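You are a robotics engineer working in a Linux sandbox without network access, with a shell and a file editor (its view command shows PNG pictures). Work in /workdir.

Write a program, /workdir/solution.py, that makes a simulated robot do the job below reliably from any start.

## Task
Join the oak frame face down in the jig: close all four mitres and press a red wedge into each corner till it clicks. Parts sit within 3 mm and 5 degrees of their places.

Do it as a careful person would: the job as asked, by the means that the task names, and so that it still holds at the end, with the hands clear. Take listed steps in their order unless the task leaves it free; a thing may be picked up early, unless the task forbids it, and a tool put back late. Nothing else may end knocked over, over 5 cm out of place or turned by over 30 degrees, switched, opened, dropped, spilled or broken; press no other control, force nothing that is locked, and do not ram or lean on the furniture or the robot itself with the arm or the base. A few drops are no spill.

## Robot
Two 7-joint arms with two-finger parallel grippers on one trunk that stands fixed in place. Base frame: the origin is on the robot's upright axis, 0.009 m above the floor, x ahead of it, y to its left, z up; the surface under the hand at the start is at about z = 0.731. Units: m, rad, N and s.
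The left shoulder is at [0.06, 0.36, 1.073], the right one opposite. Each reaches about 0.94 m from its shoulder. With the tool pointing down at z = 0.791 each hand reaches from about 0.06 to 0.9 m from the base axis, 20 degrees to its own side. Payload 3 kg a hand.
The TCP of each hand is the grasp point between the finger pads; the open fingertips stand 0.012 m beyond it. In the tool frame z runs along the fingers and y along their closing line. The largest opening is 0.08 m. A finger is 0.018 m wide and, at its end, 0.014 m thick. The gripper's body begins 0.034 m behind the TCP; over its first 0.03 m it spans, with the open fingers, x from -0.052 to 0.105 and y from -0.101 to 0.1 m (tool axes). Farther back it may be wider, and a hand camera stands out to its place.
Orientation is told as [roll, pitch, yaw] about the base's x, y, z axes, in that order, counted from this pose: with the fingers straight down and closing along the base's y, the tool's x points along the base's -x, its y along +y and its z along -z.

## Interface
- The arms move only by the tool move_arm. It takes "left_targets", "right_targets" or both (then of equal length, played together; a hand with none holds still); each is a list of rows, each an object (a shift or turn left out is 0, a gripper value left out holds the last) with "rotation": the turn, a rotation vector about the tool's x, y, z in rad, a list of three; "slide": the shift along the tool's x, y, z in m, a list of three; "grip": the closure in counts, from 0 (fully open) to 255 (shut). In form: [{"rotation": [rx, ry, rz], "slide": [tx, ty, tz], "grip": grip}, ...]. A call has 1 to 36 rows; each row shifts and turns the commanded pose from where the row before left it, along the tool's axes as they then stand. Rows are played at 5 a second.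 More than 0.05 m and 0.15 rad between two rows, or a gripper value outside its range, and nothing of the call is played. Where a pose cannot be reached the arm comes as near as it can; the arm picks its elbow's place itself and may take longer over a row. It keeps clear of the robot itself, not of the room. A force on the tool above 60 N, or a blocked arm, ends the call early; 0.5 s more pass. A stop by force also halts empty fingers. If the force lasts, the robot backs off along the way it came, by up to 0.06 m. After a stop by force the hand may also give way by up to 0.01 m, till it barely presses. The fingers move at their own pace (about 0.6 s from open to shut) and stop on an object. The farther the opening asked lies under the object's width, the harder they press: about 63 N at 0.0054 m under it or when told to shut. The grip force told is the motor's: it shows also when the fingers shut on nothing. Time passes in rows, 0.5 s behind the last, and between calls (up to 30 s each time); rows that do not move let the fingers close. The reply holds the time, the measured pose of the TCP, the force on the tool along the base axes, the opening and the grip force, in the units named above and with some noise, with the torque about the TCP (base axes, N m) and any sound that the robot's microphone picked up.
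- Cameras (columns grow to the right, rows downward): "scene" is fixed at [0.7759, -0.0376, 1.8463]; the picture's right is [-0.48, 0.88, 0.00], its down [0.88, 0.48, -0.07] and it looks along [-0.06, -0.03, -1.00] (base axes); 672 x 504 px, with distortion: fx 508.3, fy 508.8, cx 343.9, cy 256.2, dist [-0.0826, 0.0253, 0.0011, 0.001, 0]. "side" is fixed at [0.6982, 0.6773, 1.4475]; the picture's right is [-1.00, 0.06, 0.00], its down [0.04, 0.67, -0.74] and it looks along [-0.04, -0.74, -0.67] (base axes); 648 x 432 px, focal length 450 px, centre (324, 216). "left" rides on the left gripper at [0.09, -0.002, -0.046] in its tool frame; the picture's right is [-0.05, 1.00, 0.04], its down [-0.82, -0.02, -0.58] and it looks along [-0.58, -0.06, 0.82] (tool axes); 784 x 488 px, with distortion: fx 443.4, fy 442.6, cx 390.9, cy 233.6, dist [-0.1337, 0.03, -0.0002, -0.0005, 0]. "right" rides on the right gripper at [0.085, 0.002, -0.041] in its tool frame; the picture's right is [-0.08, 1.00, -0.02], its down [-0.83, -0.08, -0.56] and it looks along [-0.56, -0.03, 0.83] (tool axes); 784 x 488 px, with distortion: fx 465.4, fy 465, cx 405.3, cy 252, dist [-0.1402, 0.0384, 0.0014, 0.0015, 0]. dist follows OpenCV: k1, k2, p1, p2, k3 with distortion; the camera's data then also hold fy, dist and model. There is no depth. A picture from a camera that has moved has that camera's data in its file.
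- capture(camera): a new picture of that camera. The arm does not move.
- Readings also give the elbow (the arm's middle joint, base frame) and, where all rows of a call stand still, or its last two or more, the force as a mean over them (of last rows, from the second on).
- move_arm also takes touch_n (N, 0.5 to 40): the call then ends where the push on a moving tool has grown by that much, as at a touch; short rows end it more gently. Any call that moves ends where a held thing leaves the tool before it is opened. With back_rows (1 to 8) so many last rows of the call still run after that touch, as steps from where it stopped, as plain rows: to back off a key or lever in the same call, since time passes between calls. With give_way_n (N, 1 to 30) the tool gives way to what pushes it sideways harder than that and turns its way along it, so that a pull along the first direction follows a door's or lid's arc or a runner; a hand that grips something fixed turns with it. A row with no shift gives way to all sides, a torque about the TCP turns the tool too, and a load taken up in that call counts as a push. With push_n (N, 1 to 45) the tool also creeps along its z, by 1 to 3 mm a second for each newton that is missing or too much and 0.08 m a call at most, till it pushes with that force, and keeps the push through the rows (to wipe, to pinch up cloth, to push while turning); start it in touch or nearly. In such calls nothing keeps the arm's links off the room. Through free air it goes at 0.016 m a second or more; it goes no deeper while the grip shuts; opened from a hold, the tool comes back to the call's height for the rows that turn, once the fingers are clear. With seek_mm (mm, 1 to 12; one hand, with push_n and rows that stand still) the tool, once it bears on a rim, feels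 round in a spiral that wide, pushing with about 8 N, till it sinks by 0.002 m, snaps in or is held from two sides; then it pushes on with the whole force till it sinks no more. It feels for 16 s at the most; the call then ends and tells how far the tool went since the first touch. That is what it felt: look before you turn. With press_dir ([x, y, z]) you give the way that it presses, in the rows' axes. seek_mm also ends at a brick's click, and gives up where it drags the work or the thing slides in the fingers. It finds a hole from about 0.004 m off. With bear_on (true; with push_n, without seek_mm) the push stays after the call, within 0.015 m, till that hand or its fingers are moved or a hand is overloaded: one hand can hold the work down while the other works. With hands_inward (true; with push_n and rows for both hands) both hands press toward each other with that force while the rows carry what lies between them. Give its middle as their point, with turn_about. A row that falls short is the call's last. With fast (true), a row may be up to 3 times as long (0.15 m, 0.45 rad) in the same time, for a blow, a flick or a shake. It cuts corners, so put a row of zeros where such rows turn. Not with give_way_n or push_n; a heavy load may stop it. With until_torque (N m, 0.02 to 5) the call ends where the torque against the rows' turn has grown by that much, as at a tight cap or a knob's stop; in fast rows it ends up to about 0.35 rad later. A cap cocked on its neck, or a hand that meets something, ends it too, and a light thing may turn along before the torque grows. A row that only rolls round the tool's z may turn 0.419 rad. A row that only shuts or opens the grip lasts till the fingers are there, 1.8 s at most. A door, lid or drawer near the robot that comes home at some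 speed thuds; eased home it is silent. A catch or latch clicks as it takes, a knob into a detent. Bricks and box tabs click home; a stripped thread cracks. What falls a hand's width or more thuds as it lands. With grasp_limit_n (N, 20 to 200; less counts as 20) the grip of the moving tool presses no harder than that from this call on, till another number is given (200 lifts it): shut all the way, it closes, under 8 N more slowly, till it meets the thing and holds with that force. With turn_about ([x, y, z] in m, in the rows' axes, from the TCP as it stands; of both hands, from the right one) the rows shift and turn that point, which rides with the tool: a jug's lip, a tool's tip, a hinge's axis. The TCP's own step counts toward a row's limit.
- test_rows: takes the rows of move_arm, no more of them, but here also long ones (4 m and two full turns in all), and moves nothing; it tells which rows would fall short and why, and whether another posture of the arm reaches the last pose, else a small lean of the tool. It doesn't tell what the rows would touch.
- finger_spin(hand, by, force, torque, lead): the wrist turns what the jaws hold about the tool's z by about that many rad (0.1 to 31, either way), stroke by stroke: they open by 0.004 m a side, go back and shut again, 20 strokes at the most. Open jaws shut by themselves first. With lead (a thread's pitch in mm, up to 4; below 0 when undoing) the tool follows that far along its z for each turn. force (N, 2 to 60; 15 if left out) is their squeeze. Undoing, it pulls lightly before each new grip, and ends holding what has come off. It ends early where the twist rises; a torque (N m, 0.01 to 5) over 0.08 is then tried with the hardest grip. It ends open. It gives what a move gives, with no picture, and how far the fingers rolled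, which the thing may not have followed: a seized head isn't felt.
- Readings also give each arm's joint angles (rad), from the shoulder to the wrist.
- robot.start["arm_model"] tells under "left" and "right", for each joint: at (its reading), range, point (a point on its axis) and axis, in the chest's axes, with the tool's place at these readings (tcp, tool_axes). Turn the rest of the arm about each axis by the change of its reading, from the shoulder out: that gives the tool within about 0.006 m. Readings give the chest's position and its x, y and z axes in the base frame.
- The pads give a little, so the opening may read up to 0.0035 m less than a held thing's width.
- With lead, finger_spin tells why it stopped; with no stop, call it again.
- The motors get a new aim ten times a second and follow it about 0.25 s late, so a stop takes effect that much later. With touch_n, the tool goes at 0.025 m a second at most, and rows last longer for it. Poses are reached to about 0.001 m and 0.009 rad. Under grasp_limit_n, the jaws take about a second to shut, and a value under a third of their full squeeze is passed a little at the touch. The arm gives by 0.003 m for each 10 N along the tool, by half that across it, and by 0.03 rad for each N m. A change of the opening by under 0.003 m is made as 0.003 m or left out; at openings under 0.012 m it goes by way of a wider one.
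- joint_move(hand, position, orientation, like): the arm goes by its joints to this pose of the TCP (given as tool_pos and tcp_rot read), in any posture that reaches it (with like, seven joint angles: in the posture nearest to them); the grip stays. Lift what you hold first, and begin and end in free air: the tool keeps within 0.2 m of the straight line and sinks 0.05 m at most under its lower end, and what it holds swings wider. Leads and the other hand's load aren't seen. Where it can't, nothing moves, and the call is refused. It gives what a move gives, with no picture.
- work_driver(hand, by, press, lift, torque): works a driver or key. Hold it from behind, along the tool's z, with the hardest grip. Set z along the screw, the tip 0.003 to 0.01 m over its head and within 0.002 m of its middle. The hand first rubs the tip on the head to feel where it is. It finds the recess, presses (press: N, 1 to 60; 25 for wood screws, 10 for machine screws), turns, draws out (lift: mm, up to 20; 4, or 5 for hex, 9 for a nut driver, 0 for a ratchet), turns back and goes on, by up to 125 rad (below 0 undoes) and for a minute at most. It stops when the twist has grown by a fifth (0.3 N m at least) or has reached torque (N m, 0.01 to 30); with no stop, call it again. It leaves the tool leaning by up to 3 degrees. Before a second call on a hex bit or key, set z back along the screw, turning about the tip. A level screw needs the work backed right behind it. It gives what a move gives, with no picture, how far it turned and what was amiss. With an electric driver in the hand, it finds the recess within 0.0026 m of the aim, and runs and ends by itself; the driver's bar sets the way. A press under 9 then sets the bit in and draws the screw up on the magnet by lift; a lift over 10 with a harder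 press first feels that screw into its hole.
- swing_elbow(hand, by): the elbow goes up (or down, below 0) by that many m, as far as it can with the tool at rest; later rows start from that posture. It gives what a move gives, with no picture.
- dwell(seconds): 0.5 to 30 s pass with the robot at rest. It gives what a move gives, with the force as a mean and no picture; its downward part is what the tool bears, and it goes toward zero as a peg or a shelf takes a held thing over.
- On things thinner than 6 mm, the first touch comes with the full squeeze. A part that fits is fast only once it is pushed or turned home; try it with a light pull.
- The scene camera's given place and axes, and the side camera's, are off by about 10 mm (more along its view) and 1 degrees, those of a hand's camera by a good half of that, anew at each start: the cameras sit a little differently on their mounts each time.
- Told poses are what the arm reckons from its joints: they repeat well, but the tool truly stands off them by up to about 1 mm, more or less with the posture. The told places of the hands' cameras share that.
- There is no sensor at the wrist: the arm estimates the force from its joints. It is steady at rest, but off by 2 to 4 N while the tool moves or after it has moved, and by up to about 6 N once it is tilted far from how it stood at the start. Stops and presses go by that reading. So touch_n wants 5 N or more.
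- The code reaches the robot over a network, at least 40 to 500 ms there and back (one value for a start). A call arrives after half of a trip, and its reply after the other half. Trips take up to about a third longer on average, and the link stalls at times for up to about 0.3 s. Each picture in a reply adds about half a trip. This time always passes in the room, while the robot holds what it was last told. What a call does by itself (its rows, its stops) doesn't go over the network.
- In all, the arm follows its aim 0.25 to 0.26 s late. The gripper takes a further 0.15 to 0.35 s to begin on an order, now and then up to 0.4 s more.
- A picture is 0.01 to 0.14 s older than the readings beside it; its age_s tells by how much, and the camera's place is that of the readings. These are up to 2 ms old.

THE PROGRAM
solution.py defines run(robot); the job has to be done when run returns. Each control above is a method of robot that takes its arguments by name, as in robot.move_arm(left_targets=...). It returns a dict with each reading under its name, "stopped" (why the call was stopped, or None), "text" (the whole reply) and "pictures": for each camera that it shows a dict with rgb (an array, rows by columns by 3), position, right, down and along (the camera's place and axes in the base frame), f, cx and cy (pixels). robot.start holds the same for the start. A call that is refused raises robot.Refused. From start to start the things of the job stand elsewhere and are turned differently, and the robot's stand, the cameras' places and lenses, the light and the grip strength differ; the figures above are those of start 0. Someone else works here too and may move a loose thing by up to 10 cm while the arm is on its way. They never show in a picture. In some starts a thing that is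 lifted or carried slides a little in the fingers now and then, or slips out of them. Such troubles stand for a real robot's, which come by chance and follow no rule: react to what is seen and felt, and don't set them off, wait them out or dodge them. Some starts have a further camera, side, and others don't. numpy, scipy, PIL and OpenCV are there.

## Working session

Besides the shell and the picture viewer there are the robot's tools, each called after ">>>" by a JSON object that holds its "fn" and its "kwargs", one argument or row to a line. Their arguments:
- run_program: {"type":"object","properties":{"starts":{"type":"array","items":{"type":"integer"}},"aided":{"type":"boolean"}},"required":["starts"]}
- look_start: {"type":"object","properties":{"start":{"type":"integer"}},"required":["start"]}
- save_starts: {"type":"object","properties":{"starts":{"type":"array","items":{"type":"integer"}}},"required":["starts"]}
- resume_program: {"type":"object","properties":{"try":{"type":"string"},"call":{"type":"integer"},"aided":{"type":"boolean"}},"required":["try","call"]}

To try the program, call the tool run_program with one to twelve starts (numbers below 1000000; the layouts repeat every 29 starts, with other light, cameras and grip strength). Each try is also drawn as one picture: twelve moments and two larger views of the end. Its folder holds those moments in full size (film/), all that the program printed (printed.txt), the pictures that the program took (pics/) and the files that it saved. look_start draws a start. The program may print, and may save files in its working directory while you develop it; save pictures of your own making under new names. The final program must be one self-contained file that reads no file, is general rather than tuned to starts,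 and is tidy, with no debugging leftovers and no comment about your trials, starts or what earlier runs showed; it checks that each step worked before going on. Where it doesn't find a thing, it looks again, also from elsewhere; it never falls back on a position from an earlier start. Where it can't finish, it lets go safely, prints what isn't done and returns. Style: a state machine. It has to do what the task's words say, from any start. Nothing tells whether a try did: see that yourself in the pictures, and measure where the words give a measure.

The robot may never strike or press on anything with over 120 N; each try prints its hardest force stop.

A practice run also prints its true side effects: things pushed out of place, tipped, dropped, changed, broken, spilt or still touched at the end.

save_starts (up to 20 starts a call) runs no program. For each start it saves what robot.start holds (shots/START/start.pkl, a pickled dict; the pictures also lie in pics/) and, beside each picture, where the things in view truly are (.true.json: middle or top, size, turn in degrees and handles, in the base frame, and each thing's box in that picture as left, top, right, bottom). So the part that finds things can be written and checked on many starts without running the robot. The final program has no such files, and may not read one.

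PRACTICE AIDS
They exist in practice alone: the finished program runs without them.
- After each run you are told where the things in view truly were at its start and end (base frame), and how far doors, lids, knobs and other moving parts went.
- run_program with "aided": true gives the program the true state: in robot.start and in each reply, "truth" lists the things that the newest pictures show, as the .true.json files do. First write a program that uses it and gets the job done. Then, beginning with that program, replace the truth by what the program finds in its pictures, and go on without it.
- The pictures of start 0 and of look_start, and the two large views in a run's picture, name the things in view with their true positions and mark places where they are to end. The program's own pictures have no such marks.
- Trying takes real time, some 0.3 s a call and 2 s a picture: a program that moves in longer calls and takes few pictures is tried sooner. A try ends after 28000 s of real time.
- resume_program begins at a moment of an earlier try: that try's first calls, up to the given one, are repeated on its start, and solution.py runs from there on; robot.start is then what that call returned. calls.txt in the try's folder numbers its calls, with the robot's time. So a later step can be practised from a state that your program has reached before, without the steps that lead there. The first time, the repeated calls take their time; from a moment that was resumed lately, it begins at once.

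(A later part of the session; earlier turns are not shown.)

```bash
cd /workdir && sed -n 1,420p solution.py
```

```text
"""Join the oak frame in its jig: lay in the four mitred sides, then press a wedge into each corner.

The hand cameras are calibrated on the table's grain, and things are measured by fitting their edges to the pictures.
Bench keeps what is known and plans grips and pushes. Job is the state machine; its usual course is

    find_jig > calibrate > fit_jig > survey > choose
    choose > sight_place > pick > lay_side                     for each side
    choose > sight_place > pick > start_wedge > feel_wedge     for each wedge
    choose > press_wedge                                       for each wedge
    choose > check_frame > leave

A step that fails its check leads to recover > survey > choose. Parts that lie badly are first brought into a better
position by lay_aside, hand_over, shove or settle_side.
"""
import copy
import itertools
from collections import namedtuple
from dataclasses import dataclass, replace
from functools import cached_property, lru_cache

import cv2
import numpy as np
from scipy import ndimage
from scipy.optimize import least_squares
from scipy.spatial.transform import Rotation

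MM = 0.001
X, Y, Z = np.eye(3)


# ---------------------------------------------------------------- geometry

def turn(vector):
    return Rotation.from_rotvec(vector).as_matrix()


def rotvec(matrix):
    return Rotation.from_matrix(matrix).as_rotvec()


def norm(vector):
    return np.linalg.norm(vector, axis=-1)


def unit(vector):
    return vector / np.maximum(norm(vector), 1e-12)[..., None]


def heading(vector):
    return np.arctan2(vector[1], vector[0])


def wrap(angle):
    return (angle + np.pi) % (2 * np.pi) - np.pi


def nearest_axis(vector):
    return np.sign(vector) * np.eye(3)[abs(vector).argmax()]


def lattice(*axes):
    return np.stack(np.meshgrid(*axes, indexing="ij"), -1).astype(float)


class Pose:
    """A place p and axes R. Poses chain with @; calling one maps points out of its frame."""

    def __init__(self, p=np.zeros(3), R=np.eye(3)):
        self.p, self.R = np.array(p, float), R

    def __matmul__(self, other):
        return Pose(self(other.p), self.R @ other.R)

    def __call__(self, points):
        return points @ self.R.T + self.p

    def local(self, points):
        return (points - self.p) @ self.R

    def inverse(self):
        return Pose(-self.p @ self.R, self.R.T)

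    def moved(self, shift, spin=np.zeros(3)):
        return Pose(self.p + shift, turn(spin) @ self.R)

    def differs(self, other, distance=0.1 * MM, angle=0.001):
        return norm(self.p - other.p) > distance or norm(rotvec(self.R.T @ other.R)) > angle


class Shape:
    """A solid made of upright prisms on one floor, given in mm at nominal size."""

    CELL = 0.2 * MM

    def __init__(self, name, floor, prisms, spacing):
        self.name, self.floor = name, floor * MM
        self.prisms = [(np.array(outline, float) * MM, top * MM) for outline, top in prisms]
        self.corners = np.array([[*xy, z] for outline, top in self.prisms
                                 for xy in outline for z in (self.floor, top)])
        self.half = abs(self.corners).max(0)
        self.origin = -self.half[:2] - MM
        self.tops = np.full(np.ceil(-2 * self.origin / self.CELL).astype(int), -1, np.float32)
        for outline, top in self.prisms:
            cells = np.round((outline - self.origin)[:, ::-1] / self.CELL * 16).astype(np.int32)
            cv2.fillPoly(self.tops, [cells], top, shift=4)
        self.points, self.tangents, self.outward = self.sample_edges(spacing * MM)

    def holds(self, points):
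        cells = np.round((points[..., :2] - self.origin) / self.CELL).astype(int)
        cells = np.clip(cells, 0, np.array(self.tops.shape) - 1)
        return (points[..., 2] > self.floor) & (points[..., 2] < self.tops[cells[..., 0], cells[..., 1]])

    def sample_edges(self, spacing):
        """Points on the convex edges, with the edge's direction and the way out of the solid."""
        points, tangents = [], []
        for outline, top in self.prisms:
            for a, b in zip(outline, np.roll(outline, -1, 0)):
                for start, end in np.array([[[*a, top], [*b, top]], [[*a, self.floor], [*b, self.floor]],
                                            [[*a, self.floor], [*a, top]]]):
                    length = norm(end - start)
                    count = max(2, round(min(length / spacing, 2.5 * np.sqrt(length / spacing))))
                    points += [start + (end - start) * (k + 1) / (count + 1) for k in range(count)]
                    tangents += [unit(end - start)] * count
        points, tangents = np.array(points), np.array(tangents)
        across = unit(np.cross(tangents, [0.3, 0.5, 0.8]))
        angles = np.linspace(0, 2 * np.pi, 24, endpoint=False)[:, None, None]
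        ring = np.cos(angles) * across + np.sin(angles) * np.cross(tangents, across)
        inside = self.holds(points + MM * ring)
        convex = (inside.mean(0) < 0.4) & inside.any(0)
        return points[convex], tangents[convex], -unit((ring * inside[..., None]).sum(0))[convex]


class Rim(Shape):
    """The mouth of a hole: of its edges only the upper ones are looked for."""

    def sample_edges(self, spacing):
        edges = super().sample_edges(spacing)
        return [part[edges[0][:, 2] == 0] for part in edges]


def rectangle(x0, x1, y0, y1):
    return [(x0, y0), (x1, y0), (x1, y1), (x0, y1)]


def mirrored(outline):
    return list(outline) + [(-x, y) for x, y in reversed(outline)]


def side_shape(name, length):
    """A side face down: x along it, its outer face at -y, the rabbet at +y, a pocket in each mitre."""
    end = length / 2
    mouth, along, inward = np.array([end - 15, -3]), unit(np.array([-1, 1])), unit(np.array([-1, -1]))
    pocket = [mouth + a * along + b * inward for a, b in ((-4.25, 0), (-6.7, 10.2), (6.7, 10.2), (4.25, 0))]
    tip, heel = (end, -18), (end - 36, 18)
    return Shape(name, -11, [(mirrored([tip, heel]), -2.7), (mirrored([tip, *pocket, (end - 29, 11)]), 11)], 2.5)


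def jig_shape():
    """The plate with two bars at each corner; the origin is in the plate's upper face."""
    bars = [(np.array(bar) * signs, 12) for signs in itertools.product((1, -1), repeat=2)
            for bar in (rectangle(65, 122.3, 87.3, 97.3), rectangle(112.3, 122.3, 45.3, 85.4))]
    return Shape("jig", -14, [(rectangle(-130, 130, -105, 105), -1)] + bars, 6)


def bow_tie(length, end, waist):
    return [(length, -end), (length, end), (0, waist), (-length, end), (-length, -end), (0, -waist)]


LONG, SHORT, JIG = side_shape("long side", 220), side_shape("short side", 170), jig_shape()
WEDGE = Shape("wedge", -6.4, [(bow_tie(10, 6.35, 4.1), 6.4)], 2)
POCKET = Rim("pocket", -2, [(bow_tie(10.2, 6.7, 4.25), 0)], 1.5)


@dataclass(eq=False)
class Thing:
    """A shape at a pose and a scale. support is the share of its edges that the views confirm."""
    shape: Shape
    pose: Pose
    scale: float
    support: float = 0.0
    views: tuple = ()

    def at(self, pose):
        return replace(self, pose=pose)

    def place(self, points):
        return self.pose(points * self.scale)

    def holds(self, points):
        return self.shape.holds(self.pose.local(points) / self.scale)

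    @property
    def half(self):
        return self.shape.half * self.scale

    @property
    def corners(self):
        return self.place(self.shape.corners)

    @property
    def edges(self):
        return self.place(self.shape.points)

    @property
    def foot(self):
        return self.corners[:, 2].min()


# ---------------------------------------------------------------- pictures

def warmth(colour):
    return np.log((colour[..., 0] + 8) / (colour[..., 2] + 8))


def brownness(colour):
    return warmth(colour) + np.log((colour[..., 0] + 8) / (colour[..., 1] + 8))


def redness(colour):
    return np.log((colour[..., 0] + 8) / (colour[..., 1:].max(-1) + 8))


class View:
    """A picture with its lens and the camera's pose: as told, and as corrected."""

    def __init__(self, picture, arm=None):
        self.arm = arm
        self.rgb = np.asarray(picture["rgb"], np.float32)
        self.size = np.array(self.rgb.shape[1::-1])
        axes = np.column_stack([picture[key] for key in ("right", "down", "along")])
        self.told = Pose(picture["position"], turn(rotvec(axes)))
        self.pose = self.told @ arm.correction if arm else self.told
        self.focal = np.array([picture["f"], picture.get("fy", picture["f"])])
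        self.centre = np.array([picture["cx"], picture["cy"]])
        self.dist = np.array(picture.get("dist", np.zeros(5)), float)
        self.open = np.ones(self.rgb.shape[:2], np.uint8)

    @cached_property
    def brown(self):
        return brownness(cv2.blur(self.rgb, (5, 5)))

    def within(self, frame):
        """The same view, told in the axes of a frame."""
        view = copy.copy(self)
        view.pose = frame.inverse() @ self.pose
        return view

    def distort(self, xy):
        k1, k2, p1, p2, k3 = self.dist
        x, y = xy[..., 0], xy[..., 1]
        r = np.minimum(x * x + y * y, 2.0)
        gain = 1 + r * (k1 + r * (k2 + r * k3))
        return np.stack([x * gain + 2 * p1 * x * y + p2 * (r + 2 * x * x),
                         y * gain + 2 * p2 * x * y + p1 * (r + 2 * y * y)], -1)

    def project(self, points):
        q = self.pose.local(points)
        xy = np.clip(q[..., :2] / np.maximum(q[..., 2:], 1e-6), -4, 4)
        return self.distort(xy) * self.focal + self.centre

    def rays(self, pixels):
        """Directions in the camera's own axes."""
        target = (np.asarray(pixels, float) - self.centre) / self.focal
        xy = target.copy()
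        for _ in range(15):
            xy += target - self.distort(xy)
        return np.concatenate([xy, np.ones_like(xy[..., :1])], -1)

    def hit(self, pixels, height):
        ray = self.rays(pixels) @ self.pose.R.T
        return self.pose.p + ray * (height - self.pose.p[2]) / np.minimum(ray[..., 2:], -1e-3)

    def shows(self, pixels, margin=3):
        cells = np.clip(np.round(pixels), 0, self.size - 1).astype(int)
        framed = ((pixels >= margin) & (pixels < self.size - 1 - margin)).all(-1)
        return framed & (self.open[cells[..., 1], cells[..., 0]] > 0)

    def cover(self, points):
        """Rule out the part of the picture that a convex body hides."""
        cv2.fillConvexPoly(self.open, cv2.convexHull(self.project(points).astype(np.int32)), 0)

    def distance_from(self, points):
        """For each pixel, how many pixels it lies outside of a convex body."""
        outside = cv2.fillConvexPoly(np.ones_like(self.open), cv2.convexHull(self.project(points).astype(np.int32)), 0)
        return cv2.distanceTransform(outside, cv2.DIST_L2, 3)

    def sample(self, pixels, image=None):
        return cv2.remap(self.rgb if image is None else image, pixels.astype(np.float32), None,
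                         cv2.INTER_CUBIC, borderMode=cv2.BORDER_REPLICATE)

    def from_above(self, points):
        """The colours at a lattice of points, and which of them are in the picture."""
        pixels = self.project(points)
        return np.maximum(self.sample(pixels), 0), self.shows(pixels)


class Edges:
    """Colour steps in the pictures, searched across those edges of a thing that should be in sight."""

    STEP = 0.5

    def __init__(self, thing, views, reach, others=()):
        self.offsets = np.arange(-reach, reach + 0.1, self.STEP)
        scans = [self.scan(thing, view, others) for view in views]
        self.index, self.slopes, contrast = (np.concatenate(part) for part in zip(*scans))
        before, here, after = contrast[:, :-2], contrast[:, 1:-1], contrast[:, 2:]
        peak = (here > before) & (here >= after)
        shift = (after - before) / np.maximum(2 * (2 * here - before - after), 1e-9)
        peaks_first = np.argsort(~peak, kind="stable")[:, :peak.sum(1).max(initial=1)]
        self.places = np.take_along_axis(self.offsets[1:-1] + self.STEP * shift * peak, peaks_first, 1)
        self.weights = np.take_along_axis(peak * here ** 2 / (here ** 2 + 0.06 ** 2), peaks_first, 1)

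    def scan(self, thing, view, others):
        points = thing.edges
        pixels = view.project(points)
        sight = points + thing.shape.outward @ thing.pose.R.T * 0.3 * MM
        sight = sight + np.geomspace(0.7 * MM, 0.06, 20)[:, None, None] * unit(view.pose.p - points)
        seen = view.shows(pixels)
        for body in (thing, *others):
            seen &= ~body.holds(sight).any(0)
        if not seen.any():
            return np.zeros(0, int), np.zeros((0, 7)), np.zeros((0, len(self.offsets)))
        points, pixels = points[seen], pixels[seen]
        motion = np.stack([view.project(points + 1e-4 * axis) - pixels for axis in (X, Y, Z)], -1) / 1e-4
        along = unit(np.einsum("nij,nj->ni", motion, thing.shape.tangents[seen] @ thing.pose.R.T))
        across = along[:, ::-1] * [1, -1]
        slope, lever = np.einsum("nij,ni->nj", motion, across), points - thing.pose.p
        line = pixels[:, None] + self.offsets[:, None] * across[:, None]
        colour = np.mean([view.sample(line + k * along[:, None]) for k in (-1.2, 0, 1.2)], 0)
        step = ndimage.gaussian_filter1d(colour, 1.2, 1, order=1, mode="nearest") / self.STEP
        step /= ndimage.gaussian_filter1d(colour, 12, 1, mode="nearest") + 25
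        light = step.mean(-1)
        contrast = np.sqrt(light ** 2 + 4 * step.var(-1)) * view.shows(line, 0)
        return np.flatnonzero(seen), np.column_stack([slope, np.cross(lever, slope), (slope * lever).sum(1)]), contrast

    def nearness(self, shifts, blur):
        return self.weights * np.exp(-0.5 * ((self.places - shifts[:, None]) / blur) ** 2)

    def support(self, change=np.zeros(7), blur=0.9):
        return self.nearness(self.slopes @ change, blur).max(1).sum() / (len(self.slopes) + 8)

    def best_changes(self, spread, count):
        """Of many trial changes of pose, those that lay the most edges on colour steps."""
        table = np.stack([self.nearness(np.full(len(self.slopes), at), 1.8).max(1) for at in self.offsets], 1)
        trials = np.random.default_rng(0).normal(size=(1500, 7)) * spread
        cells = np.round((trials @ self.slopes.T - self.offsets[0]) / self.STEP).astype(int)
        scores = table[np.arange(len(table)), np.clip(cells, 0, table.shape[1] - 1)].sum(1)
        return trials[np.argsort(-scores)[:count]]

    def settle(self, change, spread, drift, blurs):
        """Draw the edges onto the steps near them; spread weighs against leaving the first guess."""
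        scaled = self.slopes * spread
        for blur in blurs:
            near = self.nearness(self.slopes @ change, blur) ** 2
            total = near.sum(1) + 1e-9
            weight = total / (total + 0.15) / blur ** 2
            target = (near * self.places).sum(1) / total + self.slopes @ drift
            normal = scaled.T @ (scaled * weight[:, None]) + np.eye(7)
            change = np.linalg.solve(normal, scaled.T @ (weight * target)) * spread - drift
        return change


def spread(level, height, tilt, yaw, scale=0.0):
    """How far a guess may be off: along x, y, z in mm, about them in degrees, and in scale."""
    return np.array([level * MM, level * MM, height * MM, *np.radians([tilt, tilt, yaw]), scale])


def fit(thing, views, doubt, others=(), search=True):
    """The thing moved so that its edges lie on those in the pictures."""
    drift = np.zeros(7)
    zoom = max(view.focal[0] / norm(view.pose.p - thing.pose.p) for view in views)
    wide = int(np.clip(2.5 * zoom * (norm(doubt[:3]) + doubt[5] * thing.half[0]), 6, 50))
    for reach in ((wide, 6, 5, 4) if search else (6, 5, 4)):
        edges = Edges(thing, views, reach, others)
        if len(edges.slopes) < 12:
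            return Thing(thing.shape, thing.pose, thing.scale)
        starts = [np.zeros(7), *(edges.best_changes(doubt, 6) if search else ())]
        blurs = np.geomspace(3.5 if search else reach / 2.5, 1.1, 10)
        change = max((edges.settle(start, doubt, drift, blurs) for start in starts), key=edges.support)
        drift += change
        thing = Thing(thing.shape, thing.pose.moved(change[:3], change[3:6]), thing.scale * (1 + change[6]),
                      edges.support(change), views)
        search = False
    return thing


# ---------------------------------------------------------------- arms

DOWN = np.diag([-1.0, 1.0, -1.0])
OPEN = 0.08
TIP = 0.012
GIVE = np.array([0.35, 0.35, 0.48]) * MM  # how far an arm yields to a newton


class Setback(Exception):
    """A step did not work; the state machine looks again and decides how to go on."""


def attitude(yaw, lean=np.zeros(3)):
    """Tool axes with the fingers down, turned by yaw, then leaning about a level axis."""
    return turn(lean) @ turn(Z * yaw) @ DOWN


def yaw_and_lean(R):
    axis = np.cross(R[:, 2], Z)
    lean = unit(axis) * np.arctan2(norm(axis), -R[2, 2])
    return heading((turn(-lean) @ R @ DOWN)[:, 0]), lean


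def box(x, y, z):
    return lattice(x, y, z).reshape(-1, 3)


class Arm:
    """One arm with its gripper and its camera. aim is the pose that it was last told to take."""

    UPPER, FORE, WRIST, HAND = 0.327, 0.393, 0.088, 0.207

    def __init__(self, robot, name):
        self.robot, self.name, self.reply = robot, name, robot.start
```

>>> {"fn": "run_program", "kwargs": {
  "starts": [3000,3001,3002,3003,3004,3005,3006,3007,3008,3009,3010,3011]
}}

```text
start 3000: the program ran to its end; ended at 873 s after 539 calls; force stops 0; side effects: none; picture: runs/037_start3000/film.png
truly, at the start (base frame, m): frame jig middle [0.752, -0.185, 0.762], turned -174.0 degrees; long oak side middle [0.758, -0.493, 0.768], turned -157.0 degrees; short oak side middle [0.666, 0.061, 0.769], turned -11.0 degrees; long oak side middle [0.764, -0.384, 0.768], turned 180.0 degrees; short oak side middle [0.682, 0.16, 0.769], turned 152.0 degrees; red corner wedge middle [0.608, 0.02, 0.764], turned 149.0 degrees; red corner wedge middle [0.681, 0.204, 0.764], turned 107.0 degrees; red corner wedge middle [0.801, 0.16, 0.764], turned 172.0 degrees; red corner wedge middle [0.666, 0.007, 0.764], turned -144.0 degrees; short side board middle [0.704, 0.099, 0.753], turned 82.0 degrees; long side board middle [0.73, -0.476, 0.752], turned 93.0 degrees
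truly, at the end (base frame, m): frame jig middle [0.752, -0.185, 0.762], turned -174.0 degrees; long oak side middle [0.76, -0.256, 0.774], turned 6.0 degrees; short oak side middle [0.85, -0.174, 0.774], turned 96.0 degrees; long oak side middle [0.745, -0.114, 0.774], turned -174.0 degrees; short oak side middle [0.655, -0.195, 0.774], turned -84.0 degrees; red corner wedge middle [0.861, -0.248, 0.779], turned 6.0 degrees; red corner wedge middle [0.644, -0.121, 0.779], turned 6.0 degrees; red corner wedge middle [0.659, -0.27, 0.779], turned 96.0 degrees; red corner wedge middle [0.845, -0.1, 0.779], turned 96.0 degrees
The frame is joined and all four wedges are home.

start 3001: the program ran to its end; ended at 647 s after 442 calls; force stops 0; side effects: none; picture: runs/037_start3001/film.png
truly, at the start (base frame, m): frame jig middle [0.672, -0.071, 0.762], turned -76.0 degrees; long oak side middle [0.654, 0.277, 0.77], turned -62.0 degrees; short oak side middle [0.81, -0.281, 0.769], turned 33.0 degrees; long oak side middle [0.555, 0.111, 0.77], turned -165.0 degrees; short oak side middle [0.755, -0.439, 0.769], turned -10.0 degrees; red corner wedge middle [0.623, -0.43, 0.764], turned 74.0 degrees; red corner wedge middle [0.698, -0.342, 0.764], turned -3.0 degrees; red corner wedge middle [0.705, -0.479, 0.764], turned -84.0 degrees; red corner wedge middle [0.645, -0.475, 0.764], turned -55.0 degrees; long side board middle [0.624, 0.207, 0.754], turned -86.0 degrees; short side board middle [0.728, -0.374, 0.753], turned -93.0 degrees
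truly, at the end (base frame, m): frame jig middle [0.588, -0.063, 0.762], turned -76.0 degrees; long oak side middle [0.52, -0.079, 0.775], turned -76.0 degrees; short oak side middle [0.61, -0.155, 0.775], turned 14.0 degrees; long oak side middle [0.655, -0.046, 0.775], turned 104.0 degrees; short oak side middle [0.565, 0.03, 0.775], turned -166.0 degrees; red corner wedge middle [0.681, -0.14, 0.779], turned -166.0 degrees; red corner wedge middle [0.634, 0.05, 0.779], turned -76.0 degrees; red corner wedge middle [0.541, -0.175, 0.779], turned -76.0 degrees; red corner wedge middle [0.494, 0.015, 0.779], turned -167.0 degrees
The frame is joined and all four wedges are home.

start 3002: the program ran to its end; ended at 800 s after 505 calls; force stops 0; side effects: none; picture: runs/037_start3002/film.png
truly, at the start (base frame, m): frame jig middle [0.633, -0.181, 0.752], turned -85.0 degrees; long oak side middle [0.655, -0.392, 0.759], turned -157.0 degrees; short oak side middle [0.753, 0.153, 0.759], turned 6.0 degrees; long oak side middle [0.627, -0.52, 0.759], turned -156.0 degrees; short oak side middle [0.742, 0.065, 0.759], turned 170.0 degrees; red corner wedge middle [0.622, 0.142, 0.754], turned -132.0 degrees; red corner wedge middle [0.629, 0.021, 0.754], turned -92.0 degrees; red corner wedge middle [0.738, 0.197, 0.754], turned 164.0 degrees; red corner wedge middle [0.744, 0.013, 0.754], turned -74.0 degrees; long side board middle [0.658, -0.476, 0.743], turned -91.0 degrees; short side board middle [0.702, 0.113, 0.743], turned -97.0 degrees
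truly, at the end (base frame, m): frame jig middle [0.633, -0.181, 0.752], turned -85.0 degrees; long oak side middle [0.564, -0.187, 0.765], turned -85.0 degrees; short oak side middle [0.624, -0.087, 0.765], turned -174.0 degrees; long oak side middle [0.701, -0.174, 0.765], turned 96.0 degrees; short oak side middle [0.642, -0.274, 0.765], turned 6.0 degrees; red corner wedge middle [0.552, -0.09, 0.769], turned 6.0 degrees; red corner wedge middle [0.695, -0.077, 0.769], turned -84.0 degrees; red corner wedge middle [0.571, -0.284, 0.769], turned -84.0 degrees; red corner wedge middle [0.714, -0.271, 0.769], turned 6.0 degrees
pick: the wedge is not where it was
The frame is joined and all four wedges are home.

start 3003: the program ran to its end; ended at 807 s after 505 calls; force stops 0; side effects: none; picture: runs/037_start3003/film.png
truly, at the start (base frame, m): frame jig middle [0.571, -0.202, 0.744], turned 13.0 degrees; long oak side middle [0.73, -0.482, 0.752], turned -25.0 degrees; short oak side middle [0.737, -0.409, 0.752], turned 1.0 degrees; long oak side middle [0.614, 0.09, 0.752], turned 155.0 degrees; short oak side middle [0.71, 0.179, 0.752], turned -7.0 degrees; red corner wedge middle [0.767, 0.04, 0.747], turned -121.0 degrees; red corner wedge middle [0.73, -0.579, 0.737], turned 29.0 degrees; red corner wedge middle [0.822, 0.102, 0.747], turned 45.0 degrees; red corner wedge middle [0.573, -0.565, 0.747], turned 120.0 degrees; long side board middle [0.676, -0.473, 0.735], turned 109.0 degrees; short side board middle [0.721, 0.104, 0.735], turned 62.0 degrees
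truly, at the end (base frame, m): frame jig middle [0.571, -0.202, 0.744], turned 13.0 degrees; long oak side middle [0.555, -0.131, 0.757], turned -167.0 degrees; short oak side middle [0.667, -0.179, 0.757], turned 103.0 degrees; long oak side middle [0.588, -0.272, 0.757], turned 13.0 degrees; short oak side middle [0.475, -0.224, 0.757], turned -77.0 degrees; red corner wedge middle [0.688, -0.252, 0.762], turned 14.0 degrees; red corner wedge middle [0.489, -0.298, 0.762], turned 103.0 degrees; red corner wedge middle [0.455, -0.152, 0.762], turned 13.0 degrees; red corner wedge middle [0.653, -0.105, 0.762], turned 103.0 degrees
pick: the short side is not where it was
The frame is joined and all four wedges are home.

start 3004: the program ran to its end; ended at 756 s after 478 calls; force stops 0; side effects: none; picture: runs/037_start3004/film.png
truly, at the start (base frame, m): frame jig middle [0.631, -0.041, 0.761], turned -164.0 degrees; long oak side middle [0.547, 0.261, 0.768], turned 82.0 degrees; short oak side middle [0.766, -0.21, 0.769], turned -17.0 degrees; long oak side middle [0.63, 0.238, 0.768], turned 67.0 degrees; short oak side middle [0.742, -0.325, 0.769], turned -170.0 degrees; red corner wedge middle [0.634, -0.231, 0.764], turned 60.0 degrees; red corner wedge middle [0.717, -0.408, 0.764], turned -85.0 degrees; red corner wedge middle [0.639, -0.406, 0.764], turned -111.0 degrees; red corner wedge middle [0.778, -0.374, 0.764], turned -163.0 degrees; long side board middle [0.585, 0.248, 0.752], turned -37.0 degrees; short side board middle [0.72, -0.305, 0.753], turned -68.0 degrees
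truly, at the end (base frame, m): frame jig middle [0.631, -0.041, 0.761], turned -164.0 degrees; long oak side middle [0.65, -0.108, 0.774], turned 16.0 degrees; short oak side middle [0.722, -0.014, 0.774], turned 106.0 degrees; long oak side middle [0.611, 0.026, 0.774], turned -164.0 degrees; short oak side middle [0.539, -0.067, 0.774], turned -74.0 degrees; red corner wedge middle [0.705, 0.057, 0.779], turned -74.0 degrees; red corner wedge middle [0.557, -0.138, 0.779], turned -73.0 degrees; red corner wedge middle [0.746, -0.083, 0.779], turned -163.0 degrees; red corner wedge middle [0.516, 0.002, 0.779], turned -164.0 degrees
pick: the fingers missed the wedge
The frame is joined and all four wedges are home.

start 3005: the program ran to its end; ended at 931 s after 489 calls; force stops 0; side effects: none; picture: runs/037_start3005/film.png
truly, at the start (base frame, m): frame jig middle [0.677, -0.177, 0.75], turned -82.0 degrees; long oak side middle [0.644, -0.532, 0.757], turned 2.0 degrees; short oak side middle [0.677, 0.098, 0.756], turned 36.0 degrees; long oak side middle [0.672, -0.454, 0.757], turned -3.0 degrees; short oak side middle [0.659, 0.153, 0.756], turned 21.0 degrees; red corner wedge middle [0.622, -0.354, 0.744], turned 47.0 degrees; red corner wedge middle [0.687, -0.358, 0.744], turned 5.0 degrees; red corner wedge middle [0.633, 0.214, 0.752], turned 110.0 degrees; red corner wedge middle [0.823, 0.214, 0.752], turned -18.0 degrees; short side board middle [0.722, 0.121, 0.742], turned 92.0 degrees; long side board middle [0.669, -0.479, 0.742], turned 81.0 degrees
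truly, at the end (base frame, m): frame jig middle [0.677, -0.177, 0.75], turned -82.0 degrees; long oak side middle [0.739, -0.168, 0.761], turned 98.0 degrees; short oak side middle [0.688, -0.263, 0.761], turned 8.0 degrees; long oak side middle [0.614, -0.185, 0.761], turned -82.0 degrees; short oak side middle [0.665, -0.091, 0.761], turned -172.0 degrees; red corner wedge middle [0.73, -0.079, 0.765], turned 98.0 degrees; red corner wedge middle [0.754, -0.257, 0.765], turned 8.0 degrees; red corner wedge middle [0.6, -0.097, 0.765], turned 8.0 degrees; red corner wedge middle [0.624, -0.274, 0.765], turned 96.0 degrees
lay_side: stopped (right hand): the held thing left the tool; the commanded pose is now the measured one
The frame is joined and all four wedges are home.

start 3006: the program ran to its end; ended at 859 s after 455 calls; force stops 0; side effects: none; picture: runs/037_start3006/film.png
truly, at the start (base frame, m): frame jig middle [0.707, -0.041, 0.749], turned -93.0 degrees; long oak side middle [0.57, 0.254, 0.756], turned -165.0 degrees; short oak side middle [0.798, -0.32, 0.755], turned 6.0 degrees; long oak side middle [0.596, 0.171, 0.756], turned -169.0 degrees; short oak side middle [0.792, -0.4, 0.755], turned -26.0 degrees; red corner wedge middle [0.837, -0.219, 0.742], turned 49.0 degrees; red corner wedge middle [0.653, -0.366, 0.75], turned -34.0 degrees; red corner wedge middle [0.764, -0.213, 0.742], turned -127.0 degrees; red corner wedge middle [0.66, -0.294, 0.75], turned 57.0 degrees; long side board middle [0.605, 0.223, 0.74], turned -78.0 degrees; short side board middle [0.748, -0.369, 0.739], turned -92.0 degrees
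truly, at the end (base frame, m): frame jig middle [0.707, -0.041, 0.749], turned -93.0 degrees; long oak side middle [0.636, -0.038, 0.762], turned -93.0 degrees; short oak side middle [0.703, -0.139, 0.762], turned -3.0 degrees; long oak side middle [0.779, -0.044, 0.762], turned 87.0 degrees; short oak side middle [0.712, 0.058, 0.762], turned 177.0 degrees; red corner wedge middle [0.637, 0.064, 0.767], turned -3.0 degrees; red corner wedge middle [0.778, -0.146, 0.767], turned 178.0 degrees; red corner wedge middle [0.628, -0.139, 0.767], turned 88.0 degrees; red corner wedge middle [0.787, 0.058, 0.767], turned -93.0 degrees
The frame is joined and all four wedges are home.

start 3007: the program ran to its end; ended at 702 s after 476 calls; force stops 0; side effects: none; picture: runs/037_start3007/film.png
truly, at the start (base frame, m): frame jig middle [0.711, -0.118, 0.757], turned -16.0 degrees; long oak side middle [0.781, 0.258, 0.764], turned 1.0 degrees; short oak side middle [0.738, -0.366, 0.764], turned -169.0 degrees; long oak side middle [0.748, 0.193, 0.764], turned -176.0 degrees; short oak side middle [0.686, -0.5, 0.764], turned -76.0 degrees; red corner wedge middle [0.702, -0.307, 0.759], turned -98.0 degrees; red corner wedge middle [0.639, -0.313, 0.759], turned -161.0 degrees; red corner wedge middle [0.76, -0.427, 0.759], turned -66.0 degrees; red corner wedge middle [0.569, -0.458, 0.759], turned -17.0 degrees; short side board middle [0.698, -0.401, 0.749], turned -102.0 degrees; long side board middle [0.782, 0.221, 0.749], turned -103.0 degrees
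truly, at the end (base frame, m): frame jig middle [0.711, -0.118, 0.757], turned -16.0 degrees; long oak side middle [0.693, -0.18, 0.768], turned -16.0 degrees; short oak side middle [0.626, -0.093, 0.768], turned -106.0 degrees; long oak side middle [0.73, -0.055, 0.768], turned 164.0 degrees; short oak side middle [0.797, -0.142, 0.768], turned 74.0 degrees; red corner wedge middle [0.781, -0.208, 0.773], turned 163.0 degrees; red corner wedge middle [0.818, -0.078, 0.773], turned 74.0 degrees; red corner wedge middle [0.642, -0.027, 0.773], turned -17.0 degrees; red corner wedge middle [0.605, -0.157, 0.773], turned 73.0 degrees
lay_side: stopped (right hand): the held thing left the tool; the commanded pose is now the measured one
The frame is joined and all four wedges are home.

start 3008: the program ran to its end; ended at 785 s after 448 calls; force stops 0; side effects: none; picture: runs/037_start3008/film.png
truly, at the start (base frame, m): frame jig middle [0.672, -0.06, 0.747], turned 12.0 degrees; long oak side middle [0.569, 0.238, 0.754], turned -5.0 degrees; short oak side middle [0.766, -0.388, 0.754], turned 18.0 degrees; long oak side middle [0.667, 0.161, 0.754], turned -8.0 degrees; short oak side middle [0.719, -0.278, 0.754], turned 1.0 degrees; red corner wedge middle [0.645, -0.352, 0.75], turned -73.0 degrees; red corner wedge middle [0.715, -0.446, 0.75], turned -54.0 degrees; red corner wedge middle [0.648, -0.457, 0.75], turned 7.0 degrees; red corner wedge middle [0.609, -0.39, 0.75], turned -106.0 degrees; long side board middle [0.683, 0.202, 0.739], turned -99.0 degrees; short side board middle [0.683, -0.377, 0.739], turned -101.0 degrees
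truly, at the end (base frame, m): frame jig middle [0.673, -0.059, 0.747], turned 12.0 degrees; long oak side middle [0.659, 0.004, 0.759], turned -168.0 degrees; short oak side middle [0.586, -0.078, 0.759], turned -78.0 degrees; long oak side middle [0.686, -0.123, 0.759], turned 12.0 degrees; short oak side middle [0.759, -0.041, 0.759], turned 102.0 degrees; red corner wedge middle [0.569, -0.013, 0.763], turned 12.0 degrees; red corner wedge middle [0.748, 0.026, 0.763], turned -78.0 degrees; red corner wedge middle [0.598, -0.145, 0.763], turned 102.0 degrees; red corner wedge middle [0.776, -0.106, 0.763], turned -168.0 degrees
The frame is joined and all four wedges are home.

start 3009: the program ran to its end; ended at 719 s after 471 calls; force stops 1, the hardest at 68 N; side effects: none; picture: runs/037_start3009/film.png
truly, at the start (base frame, m): frame jig middle [0.626, -0.211, 0.744], turned -104.0 degrees; long oak side middle [0.597, -0.583, 0.751], turned -178.0 degrees; short oak side middle [0.617, 0.021, 0.751], turned -46.0 degrees; long oak side middle [0.552, -0.482, 0.751], turned -180.0 degrees; short oak side middle [0.628, 0.099, 0.751], turned 174.0 degrees; red corner wedge middle [0.636, 0.168, 0.746], turned 150.0 degrees; red corner wedge middle [0.75, -0.007, 0.746], turned 133.0 degrees; red corner wedge middle [0.695, -0.027, 0.746], turned -123.0 degrees; red corner wedge middle [0.577, 0.167, 0.746], turned 177.0 degrees; short side board middle [0.65, 0.061, 0.735], turned 80.0 degrees; long side board middle [0.582, -0.516, 0.736], turned 94.0 degrees
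truly, at the end (base frame, m): frame jig middle [0.626, -0.211, 0.744], turned -104.0 degrees; long oak side middle [0.56, -0.194, 0.757], turned -104.0 degrees; short oak side middle [0.649, -0.119, 0.757], turned 166.0 degrees; long oak side middle [0.694, -0.227, 0.757], turned 76.0 degrees; short oak side middle [0.604, -0.303, 0.757], turned -14.0 degrees; red corner wedge middle [0.58, -0.098, 0.761], turned 166.0 degrees; red corner wedge middle [0.673, -0.323, 0.761], turned 167.0 degrees; red corner wedge middle [0.72, -0.133, 0.761], turned -104.0 degrees; red corner wedge middle [0.533, -0.288, 0.761], turned -104.0 degrees
lay_side: stopped in row 3 (right hand): the held thing left the tool; the commanded pose is now the measured one
The frame is joined and all four wedges are home.

start 3010: the program ran to its end; ended at 771 s after 506 calls; force stops 0; side effects: none; picture: runs/037_start3010/film.png
truly, at the start (base frame, m): frame jig middle [0.644, -0.173, 0.744], turned -24.0 degrees; long oak side middle [0.783, 0.209, 0.75], turned -17.0 degrees; short oak side middle [0.715, 0.17, 0.75], turned 19.0 degrees; long oak side middle [0.699, -0.515, 0.75], turned -143.0 degrees; short oak side middle [0.741, 0.07, 0.75], turned -179.0 degrees; red corner wedge middle [0.616, 0.116, 0.746], turned -65.0 degrees; red corner wedge middle [0.555, 0.213, 0.746], turned -115.0 degrees; red corner wedge middle [0.544, 0.168, 0.746], turned -89.0 degrees; red corner wedge middle [0.636, 0.068, 0.746], turned 121.0 degrees; short side board middle [0.666, 0.153, 0.736], turned -111.0 degrees; long side board middle [0.665, -0.464, 0.736], turned -69.0 degrees
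truly, at the end (base frame, m): frame jig middle [0.644, -0.173, 0.744], turned -24.0 degrees; long oak side middle [0.619, -0.231, 0.755], turned -24.0 degrees; short oak side middle [0.565, -0.139, 0.755], turned -114.0 degrees; long oak side middle [0.669, -0.116, 0.755], turned 156.0 degrees; short oak side middle [0.723, -0.208, 0.755], turned 66.0 degrees; red corner wedge middle [0.699, -0.269, 0.759], turned 156.0 degrees; red corner wedge middle [0.537, -0.197, 0.759], turned 66.0 degrees; red corner wedge middle [0.589, -0.078, 0.759], turned -24.0 degrees; red corner wedge middle [0.752, -0.149, 0.759], turned -114.0 degrees
The frame is joined and all four wedges are home.

start 3011: the program ran to its end; ended at 1029 s after 639 calls; force stops 0; side effects: none; picture: runs/037_start3011/film.png
truly, at the start (base frame, m): frame jig middle [0.622, -0.203, 0.752], turned -167.0 degrees; long oak side middle [0.858, 0.165, 0.757], turned -171.0 degrees; short oak side middle [0.599, 0.077, 0.76], turned 178.0 degrees; long oak side middle [0.69, -0.448, 0.759], turned -11.0 degrees; short oak side middle [0.632, 0.164, 0.76], turned 176.0 degrees; red corner wedge middle [0.654, -0.598, 0.746], turned 26.0 degrees; red corner wedge middle [0.672, 0.205, 0.755], turned -78.0 degrees; red corner wedge middle [0.737, 0.084, 0.755], turned 27.0 degrees; red corner wedge middle [0.628, 0.223, 0.755], turned -77.0 degrees; short side board middle [0.664, 0.106, 0.744], turned 67.0 degrees; long side board middle [0.674, -0.481, 0.744], turned 75.0 degrees
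truly, at the end (base frame, m): frame jig middle [0.624, -0.202, 0.752], turned -167.0 degrees; long oak side middle [0.639, -0.265, 0.764], turned 13.0 degrees; short oak side middle [0.712, -0.182, 0.764], turned 103.0 degrees; long oak side middle [0.61, -0.138, 0.764], turned -167.0 degrees; short oak side middle [0.537, -0.222, 0.764], turned -77.0 degrees; red corner wedge middle [0.7, -0.115, 0.768], turned -77.0 degrees; red corner wedge middle [0.52, -0.156, 0.768], turned -167.0 degrees; red corner wedge middle [0.73, -0.248, 0.768], turned -167.0 degrees; red corner wedge middle [0.55, -0.288, 0.768], turned 104.0 degrees
lay_side: stopped (right hand): the held thing left the tool; the commanded pose is now the measured one
start_wedge: stopped (right hand): the held thing left the tool; the commanded pose is now the measured one
The frame is joined and all four wedges are home.
```

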